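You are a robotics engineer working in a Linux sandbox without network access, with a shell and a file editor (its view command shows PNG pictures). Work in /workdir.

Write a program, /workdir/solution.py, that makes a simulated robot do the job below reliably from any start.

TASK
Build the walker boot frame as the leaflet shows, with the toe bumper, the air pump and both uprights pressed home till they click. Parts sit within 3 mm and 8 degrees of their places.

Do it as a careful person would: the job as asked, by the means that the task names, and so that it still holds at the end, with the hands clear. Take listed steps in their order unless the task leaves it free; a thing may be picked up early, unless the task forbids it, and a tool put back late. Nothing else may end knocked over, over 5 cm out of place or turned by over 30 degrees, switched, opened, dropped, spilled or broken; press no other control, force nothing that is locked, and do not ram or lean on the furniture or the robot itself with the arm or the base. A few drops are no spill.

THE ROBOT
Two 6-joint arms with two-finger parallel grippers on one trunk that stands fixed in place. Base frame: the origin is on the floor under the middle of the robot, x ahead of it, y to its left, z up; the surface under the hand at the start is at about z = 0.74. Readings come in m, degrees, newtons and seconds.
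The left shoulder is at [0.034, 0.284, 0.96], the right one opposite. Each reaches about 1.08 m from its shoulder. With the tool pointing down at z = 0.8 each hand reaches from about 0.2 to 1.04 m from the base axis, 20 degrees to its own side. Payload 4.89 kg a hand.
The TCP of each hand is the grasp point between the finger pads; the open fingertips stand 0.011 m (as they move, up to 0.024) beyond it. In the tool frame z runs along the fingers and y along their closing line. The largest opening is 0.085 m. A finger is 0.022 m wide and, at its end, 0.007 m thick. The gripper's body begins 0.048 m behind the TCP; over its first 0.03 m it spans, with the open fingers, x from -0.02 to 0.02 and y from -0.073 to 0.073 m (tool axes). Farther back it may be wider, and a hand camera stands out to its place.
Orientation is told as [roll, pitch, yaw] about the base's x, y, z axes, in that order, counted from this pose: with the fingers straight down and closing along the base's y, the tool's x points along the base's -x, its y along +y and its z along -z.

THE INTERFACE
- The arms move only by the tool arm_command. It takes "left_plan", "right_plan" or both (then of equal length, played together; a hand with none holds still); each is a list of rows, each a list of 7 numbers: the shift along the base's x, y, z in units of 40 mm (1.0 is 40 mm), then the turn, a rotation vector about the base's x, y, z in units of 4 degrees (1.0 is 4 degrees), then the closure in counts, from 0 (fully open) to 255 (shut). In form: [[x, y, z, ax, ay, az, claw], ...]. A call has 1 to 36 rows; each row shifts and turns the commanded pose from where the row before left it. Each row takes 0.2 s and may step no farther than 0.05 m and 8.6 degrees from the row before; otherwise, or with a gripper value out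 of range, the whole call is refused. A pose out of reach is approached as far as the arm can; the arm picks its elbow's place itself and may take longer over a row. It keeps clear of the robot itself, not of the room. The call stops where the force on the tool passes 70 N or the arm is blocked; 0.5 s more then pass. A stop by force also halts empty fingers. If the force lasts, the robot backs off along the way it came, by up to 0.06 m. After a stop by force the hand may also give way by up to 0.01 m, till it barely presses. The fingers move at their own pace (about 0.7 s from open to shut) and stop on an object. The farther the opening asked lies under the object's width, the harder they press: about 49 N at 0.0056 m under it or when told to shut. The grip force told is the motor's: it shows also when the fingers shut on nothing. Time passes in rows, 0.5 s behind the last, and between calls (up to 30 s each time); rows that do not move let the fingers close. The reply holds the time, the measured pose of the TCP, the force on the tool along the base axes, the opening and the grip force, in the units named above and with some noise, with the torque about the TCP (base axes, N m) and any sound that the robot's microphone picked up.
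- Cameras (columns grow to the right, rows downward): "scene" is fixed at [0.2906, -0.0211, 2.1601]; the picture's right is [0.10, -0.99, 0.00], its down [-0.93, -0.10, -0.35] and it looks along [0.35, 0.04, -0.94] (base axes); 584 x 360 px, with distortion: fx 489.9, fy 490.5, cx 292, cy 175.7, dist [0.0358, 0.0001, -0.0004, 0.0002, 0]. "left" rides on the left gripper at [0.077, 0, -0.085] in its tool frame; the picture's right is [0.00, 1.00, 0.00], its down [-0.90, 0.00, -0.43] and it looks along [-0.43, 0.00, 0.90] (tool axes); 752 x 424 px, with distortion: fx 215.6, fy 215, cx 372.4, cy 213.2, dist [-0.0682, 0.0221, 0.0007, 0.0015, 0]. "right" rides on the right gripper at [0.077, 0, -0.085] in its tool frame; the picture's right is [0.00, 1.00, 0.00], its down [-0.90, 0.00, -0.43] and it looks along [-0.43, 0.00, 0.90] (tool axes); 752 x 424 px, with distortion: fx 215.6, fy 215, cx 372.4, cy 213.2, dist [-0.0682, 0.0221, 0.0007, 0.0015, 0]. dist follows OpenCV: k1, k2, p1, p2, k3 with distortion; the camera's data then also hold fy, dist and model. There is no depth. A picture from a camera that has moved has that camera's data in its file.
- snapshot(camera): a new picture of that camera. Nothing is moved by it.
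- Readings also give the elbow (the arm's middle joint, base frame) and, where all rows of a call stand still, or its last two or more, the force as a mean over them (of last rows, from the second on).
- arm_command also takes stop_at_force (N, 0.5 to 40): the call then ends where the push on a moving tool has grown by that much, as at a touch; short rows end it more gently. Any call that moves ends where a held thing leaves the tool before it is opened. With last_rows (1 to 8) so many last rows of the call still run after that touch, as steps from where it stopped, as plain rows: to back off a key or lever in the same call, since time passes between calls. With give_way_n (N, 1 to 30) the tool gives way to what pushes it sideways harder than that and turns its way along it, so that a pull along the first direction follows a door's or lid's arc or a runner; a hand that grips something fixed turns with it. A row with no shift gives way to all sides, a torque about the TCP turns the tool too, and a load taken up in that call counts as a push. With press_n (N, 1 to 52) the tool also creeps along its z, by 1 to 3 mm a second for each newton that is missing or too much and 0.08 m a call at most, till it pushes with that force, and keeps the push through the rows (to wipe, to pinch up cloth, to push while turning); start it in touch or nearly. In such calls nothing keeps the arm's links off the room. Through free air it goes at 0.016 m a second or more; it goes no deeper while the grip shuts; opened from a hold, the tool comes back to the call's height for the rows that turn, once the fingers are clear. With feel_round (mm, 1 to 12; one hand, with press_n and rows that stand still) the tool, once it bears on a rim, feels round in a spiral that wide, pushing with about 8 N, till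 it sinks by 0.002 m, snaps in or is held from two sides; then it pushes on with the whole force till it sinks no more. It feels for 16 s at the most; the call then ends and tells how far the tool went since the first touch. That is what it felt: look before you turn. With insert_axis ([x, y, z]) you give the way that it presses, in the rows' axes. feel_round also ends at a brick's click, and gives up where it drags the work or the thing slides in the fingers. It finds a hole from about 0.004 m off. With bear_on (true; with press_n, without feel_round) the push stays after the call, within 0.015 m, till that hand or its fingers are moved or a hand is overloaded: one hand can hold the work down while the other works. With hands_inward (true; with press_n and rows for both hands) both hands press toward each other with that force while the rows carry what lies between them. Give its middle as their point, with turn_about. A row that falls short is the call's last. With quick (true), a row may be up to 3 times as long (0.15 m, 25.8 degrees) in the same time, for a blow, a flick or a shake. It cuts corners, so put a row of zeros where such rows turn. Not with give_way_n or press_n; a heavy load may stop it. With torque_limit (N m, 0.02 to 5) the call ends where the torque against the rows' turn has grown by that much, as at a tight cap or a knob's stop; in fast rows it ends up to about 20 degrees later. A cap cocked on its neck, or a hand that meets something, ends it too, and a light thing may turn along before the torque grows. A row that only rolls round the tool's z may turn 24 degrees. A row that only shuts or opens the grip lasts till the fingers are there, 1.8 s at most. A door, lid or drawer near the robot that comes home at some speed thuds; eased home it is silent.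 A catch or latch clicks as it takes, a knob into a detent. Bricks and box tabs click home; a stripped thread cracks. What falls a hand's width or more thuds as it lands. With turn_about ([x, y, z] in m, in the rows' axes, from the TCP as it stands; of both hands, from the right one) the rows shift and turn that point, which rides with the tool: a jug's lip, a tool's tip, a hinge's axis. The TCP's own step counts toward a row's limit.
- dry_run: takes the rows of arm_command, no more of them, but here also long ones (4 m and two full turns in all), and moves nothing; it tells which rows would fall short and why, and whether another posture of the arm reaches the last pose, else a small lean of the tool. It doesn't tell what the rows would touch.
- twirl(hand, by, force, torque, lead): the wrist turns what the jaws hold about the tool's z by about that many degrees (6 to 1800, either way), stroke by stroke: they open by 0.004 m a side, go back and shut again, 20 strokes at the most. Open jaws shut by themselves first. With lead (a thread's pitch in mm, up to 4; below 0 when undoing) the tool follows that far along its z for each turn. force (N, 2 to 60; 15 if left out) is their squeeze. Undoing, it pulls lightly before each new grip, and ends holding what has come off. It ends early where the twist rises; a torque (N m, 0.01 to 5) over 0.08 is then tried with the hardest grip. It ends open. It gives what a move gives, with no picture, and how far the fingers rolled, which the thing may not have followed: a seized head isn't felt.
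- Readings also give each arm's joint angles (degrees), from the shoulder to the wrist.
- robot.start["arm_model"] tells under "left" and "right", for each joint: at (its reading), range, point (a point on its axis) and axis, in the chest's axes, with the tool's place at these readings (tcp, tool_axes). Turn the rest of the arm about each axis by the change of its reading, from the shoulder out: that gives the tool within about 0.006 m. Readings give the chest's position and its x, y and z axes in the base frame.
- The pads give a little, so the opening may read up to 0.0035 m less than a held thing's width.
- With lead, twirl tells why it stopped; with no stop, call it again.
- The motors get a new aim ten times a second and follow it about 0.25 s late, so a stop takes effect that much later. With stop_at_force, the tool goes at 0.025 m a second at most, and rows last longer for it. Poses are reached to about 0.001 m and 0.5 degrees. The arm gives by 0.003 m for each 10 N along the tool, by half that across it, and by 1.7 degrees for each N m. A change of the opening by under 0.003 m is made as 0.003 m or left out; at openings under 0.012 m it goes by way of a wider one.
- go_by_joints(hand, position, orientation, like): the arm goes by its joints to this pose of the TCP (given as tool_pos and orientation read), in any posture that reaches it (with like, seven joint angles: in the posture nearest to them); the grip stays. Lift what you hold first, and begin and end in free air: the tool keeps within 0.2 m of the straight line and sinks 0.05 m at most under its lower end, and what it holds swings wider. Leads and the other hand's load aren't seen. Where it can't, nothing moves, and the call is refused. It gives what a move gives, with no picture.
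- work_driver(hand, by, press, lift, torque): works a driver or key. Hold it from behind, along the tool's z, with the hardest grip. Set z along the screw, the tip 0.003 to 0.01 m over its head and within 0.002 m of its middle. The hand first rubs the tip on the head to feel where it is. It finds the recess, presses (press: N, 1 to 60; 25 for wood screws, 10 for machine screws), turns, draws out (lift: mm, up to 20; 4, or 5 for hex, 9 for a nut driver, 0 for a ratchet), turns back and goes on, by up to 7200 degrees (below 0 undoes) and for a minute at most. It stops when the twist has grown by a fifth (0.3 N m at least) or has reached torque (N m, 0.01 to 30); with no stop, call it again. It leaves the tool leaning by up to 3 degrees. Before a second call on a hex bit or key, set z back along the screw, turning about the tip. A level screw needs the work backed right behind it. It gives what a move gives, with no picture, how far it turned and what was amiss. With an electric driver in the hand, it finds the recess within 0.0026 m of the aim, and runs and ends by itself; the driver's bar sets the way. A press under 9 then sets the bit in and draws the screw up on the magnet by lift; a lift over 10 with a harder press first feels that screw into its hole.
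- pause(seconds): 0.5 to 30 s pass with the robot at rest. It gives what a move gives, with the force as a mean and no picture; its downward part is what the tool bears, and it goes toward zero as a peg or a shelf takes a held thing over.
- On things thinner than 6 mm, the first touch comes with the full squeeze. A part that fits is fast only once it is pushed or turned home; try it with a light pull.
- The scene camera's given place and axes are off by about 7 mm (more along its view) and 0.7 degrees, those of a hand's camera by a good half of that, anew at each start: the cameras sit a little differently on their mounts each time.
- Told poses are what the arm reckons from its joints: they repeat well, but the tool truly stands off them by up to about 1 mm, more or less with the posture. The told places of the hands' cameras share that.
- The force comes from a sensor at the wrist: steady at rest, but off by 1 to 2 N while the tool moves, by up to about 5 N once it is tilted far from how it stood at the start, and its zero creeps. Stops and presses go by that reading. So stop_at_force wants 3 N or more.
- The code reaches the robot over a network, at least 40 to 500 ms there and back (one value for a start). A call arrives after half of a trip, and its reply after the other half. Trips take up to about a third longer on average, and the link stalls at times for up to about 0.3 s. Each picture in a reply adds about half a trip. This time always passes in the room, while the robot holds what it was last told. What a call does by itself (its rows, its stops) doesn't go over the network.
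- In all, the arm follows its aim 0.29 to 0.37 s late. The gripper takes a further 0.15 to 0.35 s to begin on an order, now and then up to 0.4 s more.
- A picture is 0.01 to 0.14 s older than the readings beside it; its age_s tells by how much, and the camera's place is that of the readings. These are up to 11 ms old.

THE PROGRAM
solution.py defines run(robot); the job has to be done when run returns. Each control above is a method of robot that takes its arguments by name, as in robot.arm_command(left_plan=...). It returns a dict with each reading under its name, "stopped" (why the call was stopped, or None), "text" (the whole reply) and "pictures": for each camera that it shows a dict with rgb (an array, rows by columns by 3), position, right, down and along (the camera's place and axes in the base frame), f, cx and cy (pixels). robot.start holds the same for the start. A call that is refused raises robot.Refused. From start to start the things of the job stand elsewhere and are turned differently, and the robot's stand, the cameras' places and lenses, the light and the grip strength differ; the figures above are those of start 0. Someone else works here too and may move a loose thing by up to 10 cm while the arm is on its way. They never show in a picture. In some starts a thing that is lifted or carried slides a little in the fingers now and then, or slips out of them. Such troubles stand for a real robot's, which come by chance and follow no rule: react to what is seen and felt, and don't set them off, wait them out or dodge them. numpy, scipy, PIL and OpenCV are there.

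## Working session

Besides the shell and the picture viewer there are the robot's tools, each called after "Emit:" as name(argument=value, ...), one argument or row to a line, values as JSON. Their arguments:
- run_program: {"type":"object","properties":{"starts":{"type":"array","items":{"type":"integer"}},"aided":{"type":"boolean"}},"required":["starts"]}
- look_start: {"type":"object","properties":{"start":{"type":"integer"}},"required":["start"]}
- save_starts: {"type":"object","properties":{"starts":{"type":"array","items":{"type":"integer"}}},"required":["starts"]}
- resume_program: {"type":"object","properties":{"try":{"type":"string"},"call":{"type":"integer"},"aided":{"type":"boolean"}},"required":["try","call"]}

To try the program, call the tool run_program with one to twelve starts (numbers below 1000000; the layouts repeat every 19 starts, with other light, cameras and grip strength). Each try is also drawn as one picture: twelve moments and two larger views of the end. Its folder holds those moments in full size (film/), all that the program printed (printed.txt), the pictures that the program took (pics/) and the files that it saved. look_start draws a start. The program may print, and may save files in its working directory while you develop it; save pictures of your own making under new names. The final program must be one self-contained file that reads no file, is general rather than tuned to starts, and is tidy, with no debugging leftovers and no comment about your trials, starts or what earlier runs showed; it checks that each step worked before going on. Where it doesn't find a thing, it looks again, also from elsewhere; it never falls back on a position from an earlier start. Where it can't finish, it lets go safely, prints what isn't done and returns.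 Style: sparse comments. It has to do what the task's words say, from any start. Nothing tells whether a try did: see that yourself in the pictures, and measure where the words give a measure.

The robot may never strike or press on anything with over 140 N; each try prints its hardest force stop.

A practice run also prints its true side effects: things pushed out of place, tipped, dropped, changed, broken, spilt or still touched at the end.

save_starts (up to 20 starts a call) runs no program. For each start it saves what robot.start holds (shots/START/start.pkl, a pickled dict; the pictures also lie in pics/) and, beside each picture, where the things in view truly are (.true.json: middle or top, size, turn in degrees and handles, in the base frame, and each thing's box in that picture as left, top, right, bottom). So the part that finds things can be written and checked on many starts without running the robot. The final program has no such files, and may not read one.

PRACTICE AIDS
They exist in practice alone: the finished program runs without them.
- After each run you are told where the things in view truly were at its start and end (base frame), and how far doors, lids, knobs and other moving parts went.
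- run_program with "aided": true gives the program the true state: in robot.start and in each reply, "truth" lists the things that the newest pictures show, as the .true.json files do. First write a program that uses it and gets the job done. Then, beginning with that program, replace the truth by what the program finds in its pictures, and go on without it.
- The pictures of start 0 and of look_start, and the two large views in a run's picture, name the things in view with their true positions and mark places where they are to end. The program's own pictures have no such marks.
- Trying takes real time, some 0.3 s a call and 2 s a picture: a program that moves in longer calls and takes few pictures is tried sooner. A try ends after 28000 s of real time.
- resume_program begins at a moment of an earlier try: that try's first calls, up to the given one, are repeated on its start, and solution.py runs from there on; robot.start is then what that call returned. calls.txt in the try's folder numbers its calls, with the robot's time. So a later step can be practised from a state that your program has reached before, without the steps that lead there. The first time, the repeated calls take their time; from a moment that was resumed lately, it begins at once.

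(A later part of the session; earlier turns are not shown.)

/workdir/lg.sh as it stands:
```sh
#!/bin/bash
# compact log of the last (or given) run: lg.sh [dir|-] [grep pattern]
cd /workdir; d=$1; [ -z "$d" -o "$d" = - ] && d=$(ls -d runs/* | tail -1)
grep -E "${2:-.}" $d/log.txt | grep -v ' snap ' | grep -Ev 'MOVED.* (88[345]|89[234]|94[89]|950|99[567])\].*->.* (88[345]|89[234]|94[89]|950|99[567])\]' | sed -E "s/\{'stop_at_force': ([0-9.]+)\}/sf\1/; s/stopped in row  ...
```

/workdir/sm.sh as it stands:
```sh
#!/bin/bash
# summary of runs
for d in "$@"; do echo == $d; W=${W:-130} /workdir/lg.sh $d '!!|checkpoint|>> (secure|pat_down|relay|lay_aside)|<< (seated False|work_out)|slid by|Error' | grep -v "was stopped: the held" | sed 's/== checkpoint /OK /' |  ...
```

Emit:
run_program(
  starts=[1056,1057,1061,1063,1064,1065],
  aided=true,
)

```text
start 1056: the program ran to its end; ended at 770 s after 318 calls; force stops 0; side effects: none; picture: runs/050_start1056/film.png
truly, at the start (base frame, m): boot shell middle [0.895, 0.081, 0.787], turned -91.0 degrees; foam insole middle [0.736, -0.07, 0.762], turned -87.0 degrees; green heel wedge middle [0.805, 0.454, 0.744], turned -70.0 degrees; yellow heel wedge middle [0.942, 0.407, 0.744], turned -86.0 degrees; red heel wedge middle [0.675, 0.401, 0.744], turned -80.0 degrees; wide strap guide middle [0.7, -0.28, 0.754], turned -105.0 degrees; narrow strap guide middle [0.823, -0.299, 0.754], turned -115.0 degrees; upright tip middle [0.954, -0.266, 0.752], turned -88.0 degrees; wide strap guide middle [0.847, -0.203, 0.754], turned -88.0 degrees; narrow strap guide middle [0.894, -0.281, 0.754], turned -82.0 degrees; upright tip middle [0.958, -0.39, 0.752], turned -96.0 degrees; toe bumper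 middle [0.928, -0.192, 0.758], turned -69.0 degrees; air pump middle [0.988, 0.288, 0.757], turned -80.0 degrees; boot upright middle [0.685, 0.209, 0.761], turned 3.0 degrees; boot upright middle [0.761, 0.212, 0.761], turned 3.0 degrees; boot parts board middle [0.73, 0.063, 0.749], turned -87.0 degrees
truly, at the end (base frame, m): boot shell middle [0.892, 0.077, 0.787], turned -76.0 degrees; foam insole middle [0.894, 0.07, 0.776], turned -76.0 degrees; green heel wedge middle [0.881, 0.119, 0.784], turned -76.0 degrees; yellow heel wedge middle [0.901, 0.132, 0.801], turned -73.0 degrees; red heel wedge middle [0.675, 0.401, 0.744], turned -80.0 degrees; wide strap guide middle [0.7, -0.28, 0.754], turned -105.0 degrees; narrow strap guide middle [0.823, -0.299, 0.754], turned -115.0 degrees; upright tip middle [0.954, -0.266, 0.752], turned -88.0 degrees; wide strap guide middle [0.847, -0.203, 0.754], turned -88.0 degrees; narrow strap guide middle [0.894, -0.281, 0.754], turned -82.0 degrees; upright tip middle [0.958, -0.39, 0.752], turned -96.0 degrees; toe bumper middle [0.928, -0.192, 0.758], turned -69.0 degrees; air pump middle [0.988, 0.288, 0.757], turned -80.0 degrees; boot upright middle [0.685, 0.209, 0.761], turned 3.0 degrees; boot upright middle [0.761, 0.212, 0.761], turned 3.0 degrees
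STOPPED the yellow wedge could not be put in its place
missing ['yellow wedge', 'red wedge', 'pump', 'bumper', 'far upright', 'near upright', 'far wide guide', 'near wide guide', 'far narrow guide', 'near narrow guide', 'far tip', 'near tip']

start 1057: the program ran to its end; ended at 707 s after 302 calls; force stops 0; side effects: none; picture: runs/050_start1057/film.png
truly, at the start (base frame, m): boot shell middle [0.937, 0.058, 0.787], turned -95.0 degrees; foam insole middle [0.719, -0.097, 0.762], turned -90.0 degrees; green heel wedge middle [0.788, 0.461, 0.744], turned -98.0 degrees; yellow heel wedge middle [0.896, 0.475, 0.744], turned -87.0 degrees; red heel wedge middle [0.682, 0.438, 0.744], turned -71.0 degrees; wide strap guide middle [0.706, -0.288, 0.754], turned -105.0 degrees; narrow strap guide middle [0.813, -0.238, 0.754], turned -97.0 degrees; upright tip middle [0.998, -0.167, 0.752], turned -115.0 degrees; wide strap guide middle [0.767, -0.292, 0.754], turned -86.0 degrees; narrow strap guide middle [0.863, -0.285, 0.754], turned -98.0 degrees; upright tip middle [0.962, -0.34, 0.752], turned -83.0 degrees; toe bumper middle [0.845, -0.147, 0.758], turned -87.0 degrees; air pump middle [0.905, 0.326, 0.757], turned -96.0 degrees; boot upright middle [0.683, 0.184, 0.761], turned 0.0 degrees; boot upright middle [0.759, 0.184, 0.761], turned 0.0 degrees; boot parts board middle [0.72, 0.036, 0.749], turned -90.0 degrees
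truly, at the end (base frame, m): boot shell middle [0.915, 0.021, 0.787], turned -74.0 degrees; foam insole middle [0.917, 0.015, 0.776], turned -74.0 degrees; green heel wedge middle [0.904, 0.064, 0.784], turned -74.0 degrees; yellow heel wedge middle [0.9, 0.076, 0.793], turned -74.0 degrees; red heel wedge middle [0.896, 0.089, 0.802], turned -75.0 degrees; wide strap guide middle [0.706, -0.288, 0.754], turned -105.0 degrees; narrow strap guide middle [0.813, -0.238, 0.754], turned -97.0 degrees; upright tip middle [0.998, -0.167, 0.752], turned -115.0 degrees; wide strap guide middle [0.767, -0.292, 0.754], turned -86.0 degrees; narrow strap guide middle [0.863, -0.285, 0.754], turned -98.0 degrees; upright tip middle [0.962, -0.34, 0.752], turned -83.0 degrees; toe bumper middle [0.845, -0.147, 0.758], turned -87.0 degrees; air pump middle [0.72, 0.021, 0.765], turned 173.0 degrees; boot upright middle [0.683, 0.184, 0.761], turned 0.0 degrees; boot upright middle [0.759, 0.183, 0.761], turned 0.0 degrees; boot parts board middle [0.72, 0.036, 0.749], turned -90.0 degrees

start 1061: the program ran to its end; ended at 737 s after 319 calls; force stops 0; side effects: none; picture: runs/050_start1061/film.png
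truly, at the start (base frame, m): boot shell middle [0.938, 0.084, 0.787], turned -92.0 degrees; foam insole middle [0.736, -0.114, 0.762], turned -91.0 degrees; green heel wedge middle [0.8, 0.406, 0.744], turned -73.0 degrees; yellow heel wedge middle [0.975, 0.44, 0.744], turned -110.0 degrees; red heel wedge middle [0.691, 0.468, 0.744], turned -93.0 degrees; wide strap guide middle [0.675, -0.343, 0.754], turned -86.0 degrees; narrow strap guide middle [0.81, -0.32, 0.754], turned -64.0 degrees; upright tip middle [0.944, -0.226, 0.752], turned -79.0 degrees; wide strap guide middle [0.654, -0.241, 0.754], turned -87.0 degrees; narrow strap guide middle [0.861, -0.35, 0.754], turned -83.0 degrees; upright tip middle [0.854, -0.247, 0.752], turned -73.0 degrees; toe bumper middle [0.87, -0.149, 0.758], turned -121.0 degrees; air pump middle [0.906, 0.301, 0.757], turned -71.0 degrees; boot upright middle [0.702, 0.167, 0.761], turned -1.0 degrees; boot upright middle [0.778, 0.166, 0.761], turned -1.0 degrees; boot parts board middle [0.738, 0.019, 0.749], turned -91.0 degrees
truly, at the end (base frame, m): boot shell middle [0.915, 0.022, 0.787], turned -78.0 degrees; foam insole middle [0.917, 0.015, 0.776], turned -78.0 degrees; green heel wedge middle [0.907, 0.065, 0.784], turned -78.0 degrees; yellow heel wedge middle [0.904, 0.078, 0.793], turned -78.0 degrees; red heel wedge middle [0.914, 0.274, 0.762], turned 29.0 degrees; wide strap guide middle [0.675, -0.343, 0.754], turned -86.0 degrees; narrow strap guide middle [0.81, -0.32, 0.754], turned -64.0 degrees; upright tip middle [0.944, -0.226, 0.752], turned -79.0 degrees; wide strap guide middle [0.654, -0.241, 0.754], turned -87.0 degrees; narrow strap guide middle [0.861, -0.35, 0.754], turned -83.0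 degrees; upright tip middle [0.854, -0.247, 0.752], turned -73.0 degrees; toe bumper middle [0.87, -0.149, 0.758], turned -121.0 degrees; air pump middle [0.906, 0.302, 0.757], turned -69.0 degrees; boot upright middle [0.702, 0.167, 0.761], turned -1.0 degrees; boot upright middle [0.778, 0.166, 0.761], turned -1.0 degrees
STOPPED the red wedge could not be put in its place
missing ['red wedge', 'pump', 'bumper', 'far upright', 'near upright', 'far wide guide', 'near wide guide', 'far narrow guide', 'near narrow guide', 'far tip', 'near tip']

start 1063: the program ran to its end; ended at 663 s after 343 calls; force stops 0; side effects: none; picture: runs/050_start1063/film.png
truly, at the start (base frame, m): boot shell middle [0.863, 0.067, 0.787], turned -89.0 degrees; foam insole middle [0.705, -0.075, 0.762], turned -89.0 degrees; green heel wedge middle [0.82, 0.439, 0.744], turned -90.0 degrees; yellow heel wedge middle [0.936, 0.333, 0.744], turned -58.0 degrees; red heel wedge middle [0.711, 0.42, 0.744], turned -70.0 degrees; wide strap guide middle [0.695, -0.318, 0.754], turned -96.0 degrees; narrow strap guide middle [0.82, -0.346, 0.754], turned -100.0 degrees; upright tip middle [0.933, -0.273, 0.752], turned -65.0 degrees; wide strap guide middle [0.773, -0.327, 0.754], turned -85.0 degrees; narrow strap guide middle [0.885, -0.342, 0.754], turned -100.0 degrees; upright tip middle [0.943, -0.394, 0.752], turned -109.0 degrees; toe bumper middle [0.839, -0.219, 0.758], turned -120.0 degrees; air pump middle [1.036, 0.307, 0.757], turned -60.0 degrees; boot upright middle [0.662, 0.205, 0.761], turned 1.0 degrees; boot upright middle [0.738, 0.206, 0.761], turned 1.0 degrees; boot parts board middle [0.702, 0.058, 0.749], turned -89.0 degrees
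truly, at the end (base frame, m): boot shell middle [0.884, 0.036, 0.787], turned -74.0 degrees; foam insole middle [0.886, 0.03, 0.776], turned -74.0 degrees; green heel wedge middle [0.873, 0.078, 0.784], turned -74.0 degrees; yellow heel wedge middle [0.869, 0.091, 0.793], turned -74.0 degrees; red heel wedge middle [0.865, 0.104, 0.802], turned -74.0 degrees; wide strap guide middle [0.695, -0.318, 0.754], turned -96.0 degrees; narrow strap guide middle [0.82, -0.346, 0.754], turned -100.0 degrees; upright tip middle [0.933, -0.273, 0.752], turned -65.0 degrees; wide strap guide middle [0.773, -0.327, 0.754], turned -85.0 degrees; narrow strap guide middle [0.885, -0.342, 0.754], turned -100.0 degrees; upright tip middle [0.943, -0.394, 0.752], turned -109.0 degrees; toe bumper middle [0.839, -0.219, 0.758], turned -120.0 degrees; air pump middle [1.036, 0.307, 0.757], turned -60.0 degrees; boot upright middle [0.662, 0.205, 0.761], turned 1.0 degrees; boot upright middle [0.738, 0.206, 0.761], turned 1.0 degrees; boot parts board middle [0.702, 0.058, 0.749], turned -89.0 degrees

start 1064: the program ran to its end; ended at 720 s after 333 calls; force stops 0; side effects: none; picture: runs/050_start1064/film.png
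truly, at the start (base frame, m): boot shell middle [0.902, 0.089, 0.787], turned -94.0 degrees; foam insole middle [0.726, -0.091, 0.762], turned -91.0 degrees; green heel wedge middle [0.802, 0.469, 0.744], turned -98.0 degrees; yellow heel wedge middle [0.906, 0.406, 0.744], turned -115.0 degrees; red heel wedge middle [0.688, 0.439, 0.744], turned -67.0 degrees; wide strap guide middle [0.683, -0.346, 0.754], turned -108.0 degrees; narrow strap guide middle [0.793, -0.314, 0.754], turned -74.0 degrees; upright tip middle [0.961, -0.21, 0.752], turned -101.0 degrees; wide strap guide middle [0.74, -0.333, 0.754], turned -92.0 degrees; narrow strap guide middle [0.852, -0.345, 0.754], turned -102.0 degrees; upright tip middle [0.932, -0.364, 0.752], turned -125.0 degrees; toe bumper middle [0.884, -0.169, 0.758], turned -96.0 degrees; air pump middle [1.047, 0.268, 0.757], turned -98.0 degrees; boot upright middle [0.695, 0.19, 0.761], turned -1.0 degrees; boot upright middle [0.771, 0.188, 0.761], turned -1.0 degrees; boot parts board middle [0.73, 0.042, 0.749], turned -91.0 degrees
truly, at the end (base frame, m): boot shell middle [0.884, 0.021, 0.787], turned -78.0 degrees; foam insole middle [0.886, 0.015, 0.776], turned -78.0 degrees; green heel wedge middle [0.875, 0.064, 0.784], turned -78.0 degrees; yellow heel wedge middle [0.872, 0.077, 0.793], turned -78.0 degrees; red heel wedge middle [0.884, 0.179, 0.769], turned -53.0 degrees; wide strap guide middle [0.683, -0.346, 0.754], turned -108.0 degrees; narrow strap guide middle [0.793, -0.314, 0.754], turned -74.0 degrees; upright tip middle [0.961, -0.21, 0.752], turned -101.0 degrees; wide strap guide middle [0.74, -0.333, 0.754], turned -92.0 degrees; narrow strap guide middle [0.852, -0.345, 0.754],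 turned -102.0 degrees; upright tip middle [0.932, -0.364, 0.752], turned -125.0 degrees; toe bumper middle [0.884, -0.169, 0.758], turned -96.0 degrees; air pump middle [1.047, 0.268, 0.757], turned -98.0 degrees; boot upright middle [0.695, 0.19, 0.761], turned -1.0 degrees; boot upright middle [0.771, 0.188, 0.761], turned -1.0 degrees
STOPPED the red wedge could not be put in its place
missing ['red wedge', 'pump', 'bumper', 'far upright', 'near upright', 'far wide guide', 'near wide guide', 'far narrow guide', 'near narrow guide', 'far tip', 'near tip']

start 1065: the program ran to its end; ended at 723 s after 371 calls; force stops 0; side effects: none; picture: runs/050_start1065/film.png
truly, at the start (base frame, m): boot shell middle [0.904, 0.036, 0.787], turned -102.0 degrees; foam insole middle [0.712, -0.116, 0.762], turned -89.0 degrees; green heel wedge middle [0.793, 0.421, 0.744], turned -76.0 degrees; yellow heel wedge middle [0.921, 0.417, 0.744], turned -128.0 degrees; red heel wedge middle [0.687, 0.454, 0.744], turned -79.0 degrees; wide strap guide middle [0.665, -0.336, 0.754], turned -104.0 degrees; narrow strap guide middle [0.82, -0.289, 0.754], turned -81.0 degrees; upright tip middle [0.993, -0.251, 0.752], turned -121.0 degrees; wide strap guide middle [0.732, -0.34, 0.754], turned -104.0 degrees; narrow strap guide middle [0.882, -0.294, 0.754], turned -113.0 degrees; upright tip middle [0.907, -0.377, 0.752], turned -119.0 degrees; toe bumper middle [0.872, -0.177, 0.758], turned -99.0 degrees; air pump middle [0.819, 0.281, 0.757], turned -112.0 degrees; boot upright middle [0.67, 0.164, 0.761], turned 1.0 degrees; boot upright middle [0.746, 0.165, 0.761], turned 1.0 degrees; boot parts board middle [0.71, 0.017, 0.749], turned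 -89.0 degrees
truly, at the end (base frame, m): boot shell middle [0.895, 0.081, 0.787], turned -78.0 degrees; foam insole middle [0.897, 0.075, 0.776], turned -78.0 degrees; green heel wedge middle [0.887, 0.123, 0.784], turned -78.0 degrees; yellow heel wedge middle [0.884, 0.137, 0.793], turned -78.0 degrees; red heel wedge middle [0.881, 0.15, 0.802], turned -78.0 degrees; wide strap guide middle [0.665, -0.336, 0.754], turned -104.0 degrees; narrow strap guide middle [0.82, -0.289, 0.754], turned -81.0 degrees; upright tip middle [0.993, -0.251, 0.752], turned -121.0 degrees; wide strap guide middle [0.732, -0.34, 0.754], turned -104.0 degrees; narrow strap guide middle [0.882, -0.294, 0.754], turned -113.0 degrees; upright tip middle [0.907, -0.377, 0.752], turned -119.0 degrees; toe bumper middle [0.872, -0.177, 0.758], turned -99.0 degrees; air pump middle [0.71, 0.001, 0.765], turned 158.0 degrees; boot upright middle [0.67, 0.164, 0.761], turned 1.0 degrees; boot upright middle [0.746, 0.165, 0.761], turned 1.0 degrees; boot parts board middle [0.71, 0.017, 0.749], turned -89.0 degrees
```

```bash
cd /workdir && N=34 W=150 ./sm.sh runs/050_start{1056,1061,1064}
```

```text
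== runs/050_start1056
>> secure shell
OK shell call 56
>> secure insole
OK insole call 78
!! DROP at [866.6 348.1 838.5][0.1 0.1 -74.2]
<< work_out [862.5 338.2 739.3][0 0.2 -63.4] sup0.89 n739
>> relay green wedge 
>> secure green wedge
OK green wedge call 143
!! DROP at [881.0 187.3 848.1][0.2 -0.1 -79.2]
<< seated False
<< work_out [881.2 177.1 802.1][-32.9 6.2 -69.3] sup0.81 n736
>> relay yellow wedge 
!! Trouble: the yellow wedge is not in the fingers.
<< seated False
<< work_out [887.7 170.2 798.1][-33.4 2.4 -74.5] sup0.81 n655
>> relay yellow wedge 
!! Trouble: the yellow wedge is not in the fingers.
<< seated False
<< work_out [886.4 167.9 799.6][-43.0 2.9 -73.5] sup0.81 n677
>> relay yellow wedge 
!! Trouble: there is no way to take the yellow wedge.
<< seated False
<< work_out [886.1 167.9 799.4][-43.0 2.8 -73.5] sup0.81 n677
>> relay yellow wedge 
!! Trouble: there is no way to take the yellow wedge.
<< seated False
<< work_out [886.2 168.0 799.5][-42.9 2.9 -73.4] sup0.87 n648
>> relay yellow wedge 
!! Trouble: there is no way to take the yellow wedge.
<< seated False
<< work_out [886.1 168.0 799.3][-43.2 2.9 -73.4] sup0.84 n681
>> relay yellow wedge 
!! Trouble: there is no way to take the yellow wedge.
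== runs/050_start1061
>> secure shell
OK shell call 56
 slid by [0 0 0.2 -0.4 -0.1 -0.1]
>> secure insole
OK insole call 77
!! DROP at [889.2 248.0 859.0][0.1 -0.2 -76.5]
<< work_out [890.2 246.5 809.6][-0.3 -0.1 -77.4] sup0.83 n678
>> relay green wedge 
>> secure green wedge
OK green wedge call 142
!! DROP at [952.9 360.6 870.1][0.1 0.4 -98.4]
<< work_out [956.5 354.5 739.8][0 0.1 -91.1] sup0.83 n637
>> relay yellow wedge 
>> secure yellow wedge
OK yellow wedge call 207
!! DROP at [871.8 270.7 859.0][0 -0.2 -82.0]
<< work_out [894.3 258.7 765.5][-139.2 -0.3 28.7] sup0.88 n653
>> relay red wedge 
>> relay pump 
<< work_out [894.0 259.1 766.1][-139.0 0.1 28.4] sup0.86 n659
>> relay red wedge 
>> relay pump 
>> relay red wedge 
!! Trouble: there is no way to take the red wedge.
<< work_out [894.2 259.1 765.6][-139.0 0.4 28.6] sup0.87 n657
>> relay red wedge 
>> relay pump 
>> relay red wedge 
!! Trouble: there is no way to take the red wedge.
<< work_out [894.3 258.9 765.4][-139.1 -0.1 28.6] sup0.90 n662
>> relay red wedge 
>> relay pump 
>> relay red wedge 
!! Trouble: there is no way to take the red wedge.
== runs/050_start1064
>> secure shell
OK shell call 56
!! Trouble: the shell is not where it was.
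>> lay_aside left
<< work_out [729.3 11.2 757.5][-0.1 0.1 -91.6] sup0.91 n1106
>> secure insole
OK insole call 133
!! DROP at [890.9 291.8 858.3][-0.1 -0.1 -84.5]
<< work_out [885.7 270.0 739.4][0 0.1 -43.9] sup0.93 n586
>> relay green wedge 
<< work_out [885.8 270.3 739.4][0 0.1 -43.9] sup0.95 n739
>> secure green wedge
OK green wedge call 205
!! DROP at [909.4 260.7 871.3][0.5 0.5 -94.9]
<< work_out [909.3 259.7 739.3][0 0 -94.7] sup0.87 n590
>> secure yellow wedge
OK yellow wedge call 255
!! DROP at [856.2 215.7 857.8][0.1 -0.1 -75.6]
<< work_out [866.2 194.4 766.6][-69.4 0.2 -53.1] sup0.86 n497
>> relay red wedge 
!! Trouble: there is no way to take the red wedge.
<< work_out [866.3 194.7 766.6][-69.8 0 -53.1] sup0.85 n555
>> relay red wedge 
!! Trouble: there is no way to take the red wedge.
<< work_out [866.3 194.8 766.8][-69.8 -0.1 -53.2] sup0.85 n555
>> relay red wedge 
!! Trouble: there is no way to take the red wedge.
<< work_out [866.3 194.7 766.8][-69.8 0 -53.1] sup0.85 n555
>> relay red wedge 
!! Trouble: there is no way to take the red wedge.
!! STOPPED the red wedge could not be put in its place
```

```bash
cd /workdir && N=26 W=130 ./sm.sh runs/050_start{1057,1063,1065}; cat lg.sh
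```

```text
== runs/050_start1057
>> secure shell
OK shell call 56
>> secure insole
OK insole call 77
!! DROP at [878.5 357.5 840.2][0 0.1 -88.7]
<< work_out [869.6 360.3 756.0][33.1 0.2 -88.4] sup0.87 n770
>> relay green wedge 
>> relay pump 
<< work_out [870.0 360.5 755.6][32.6 0 -88.5] sup0.91 n770
>> relay green wedge 
>> relay pump 
>> relay green wedge 
<< work_out [765.5 23.8 747.7][0.1 -0.1 -179.3] sup0.92 n795
>> secure green wedge
OK green wedge call 177
!! DROP at [919.8 336.0 872.1][-0.2 0.5 -81.9]
<< work_out [937.9 335.6 756.3][-35.2 0 -92.6] sup0.93 n810
>> relay yellow wedge 
>> relay pump 
<< work_out [955.7 335.3 739.3][0 0 -102.9] sup0.91 n657
>> secure yellow wedge
OK yellow wedge call 252
!! DROP at [798.3 375.2 886.1][0.2 0.2 -72.8]
<< work_out [798.2 375.7 739.9][-0.1 0 -73.0] sup0.95 n590
>> secure red wedge
OK red wedge call 302
== runs/050_start1063
>> secure shell
OK shell call 56
>> secure insole
OK insole call 77
!! DROP at [878.8 193.3 847.9][-0.1 0 -78.8]
<< seated False
<< work_out [881.6 183.2 815.0][-10.9 16.4 -76.4] sup0.89 n827
>> relay green wedge 
>> secure green wedge
OK green wedge call 153
!! DROP at [897.4 243.1 877.1][-0.1 0.2 -70.6]
<< work_out [949.7 231.1 747.9][-180.0 0 -44.4] sup0.94 n604
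>> relay yellow wedge 
<< work_out [949.8 231.0 747.6][180.0 0 -44.4] sup0.94 n672
>> relay yellow wedge 
<< work_out [691.6 44.8 746.9][0 0.1 -2.9] sup0.92 n711
>> secure yellow wedge
OK yellow wedge call 252
!! DROP at [849.7 218.9 857.3][0.2 0 -73.2]
<< work_out [876.8 217.7 748.2][-180.0 0 13.4] sup0.92 n600
>> relay red wedge 
<< work_out [675.3 43.0 747.0][-0.1 0 0.1] sup0.94 n619
>> secure red wedge
OK red wedge call 343
== runs/050_start1065
>> secure shell
OK shell call 56
>> secure insole
OK insole call 77
!! DROP at [863.7 331.9 857.3][-0.4 0 -77.3]
<< work_out [862.1 317.4 738.5][0 0.1 -57.3] sup0.95 n729
>> relay green wedge 
>> relay pump 
<< work_out [862.1 317.4 738.7][-0.1 0.2 -57.3] sup0.95 n734
>> relay green wedge 
!! Trouble: the left arm was stopped: stopped in row 8 (left hand): the held thing left the tool; the commanded pose is now the me
<< work_out [801.3 502.8 738.7][0 0.1 -91.0] sup0.95 n792
>> secure green wedge
OK green wedge call 179
!! Trouble: the yellow wedge is not in the fingers.
<< work_out [941.9 447.0 738.3][0 -0.1 -127.3] sup0.93 n658
!! DROP at [928.0 331.4 848.6][0.2 0.2 -105.8]
<< work_out [928.0 330.4 738.5][-0.1 0.1 -105.8] sup0.87 n697
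!! Trouble: the yellow wedge is not in the fingers.
<< work_out [928.1 329.8 738.2][-0.1 0 -105.6] sup0.90 n645
>> secure yellow wedge
OK yellow wedge call 284
!! DROP at [806.6 369.4 807.1][-0.4 0.5 -79.0]
<< work_out [805.4 369.5 738.5][-0.1 0 -78.2] sup0.94 n591
!! Trouble: the red wedge is not in the fingers.
<< seated False
#!/bin/bash
# compact log of the last (or given) run: lg.sh [dir|-] [grep pattern]
cd /workdir; d=$1; [ -z "$d" -o "$d" = - ] && d=$(ls -d runs/* | tail -1)
grep -E "${2:-.}" $d/log.txt | grep -v ' snap ' | grep -Ev 'MOVED.* (88[345]|89[234]|94[89]|950|99[567])\].*->.* (88[345]|89[234]|94[89]|950|99[567])\]' | sed -E "s/\{'stop_at_force': ([0-9.]+)\}/sf\1/; s/stopped in row ([0-9]+) \((left|right) hand\): the force on the tool changed.*/TOUCH r\1/; s/-0\.0+([] ])/0\1/g; s/([[ ])0\.0+([] ])/\10\2/g; s/\[-?0 -?0 -?0\]//g; s/, 'insert_axis': \[0, 0, -1\]//; s/ T\[[^]]*\]//; s/ +/ /g" | cut -c1-${W:-210}
```

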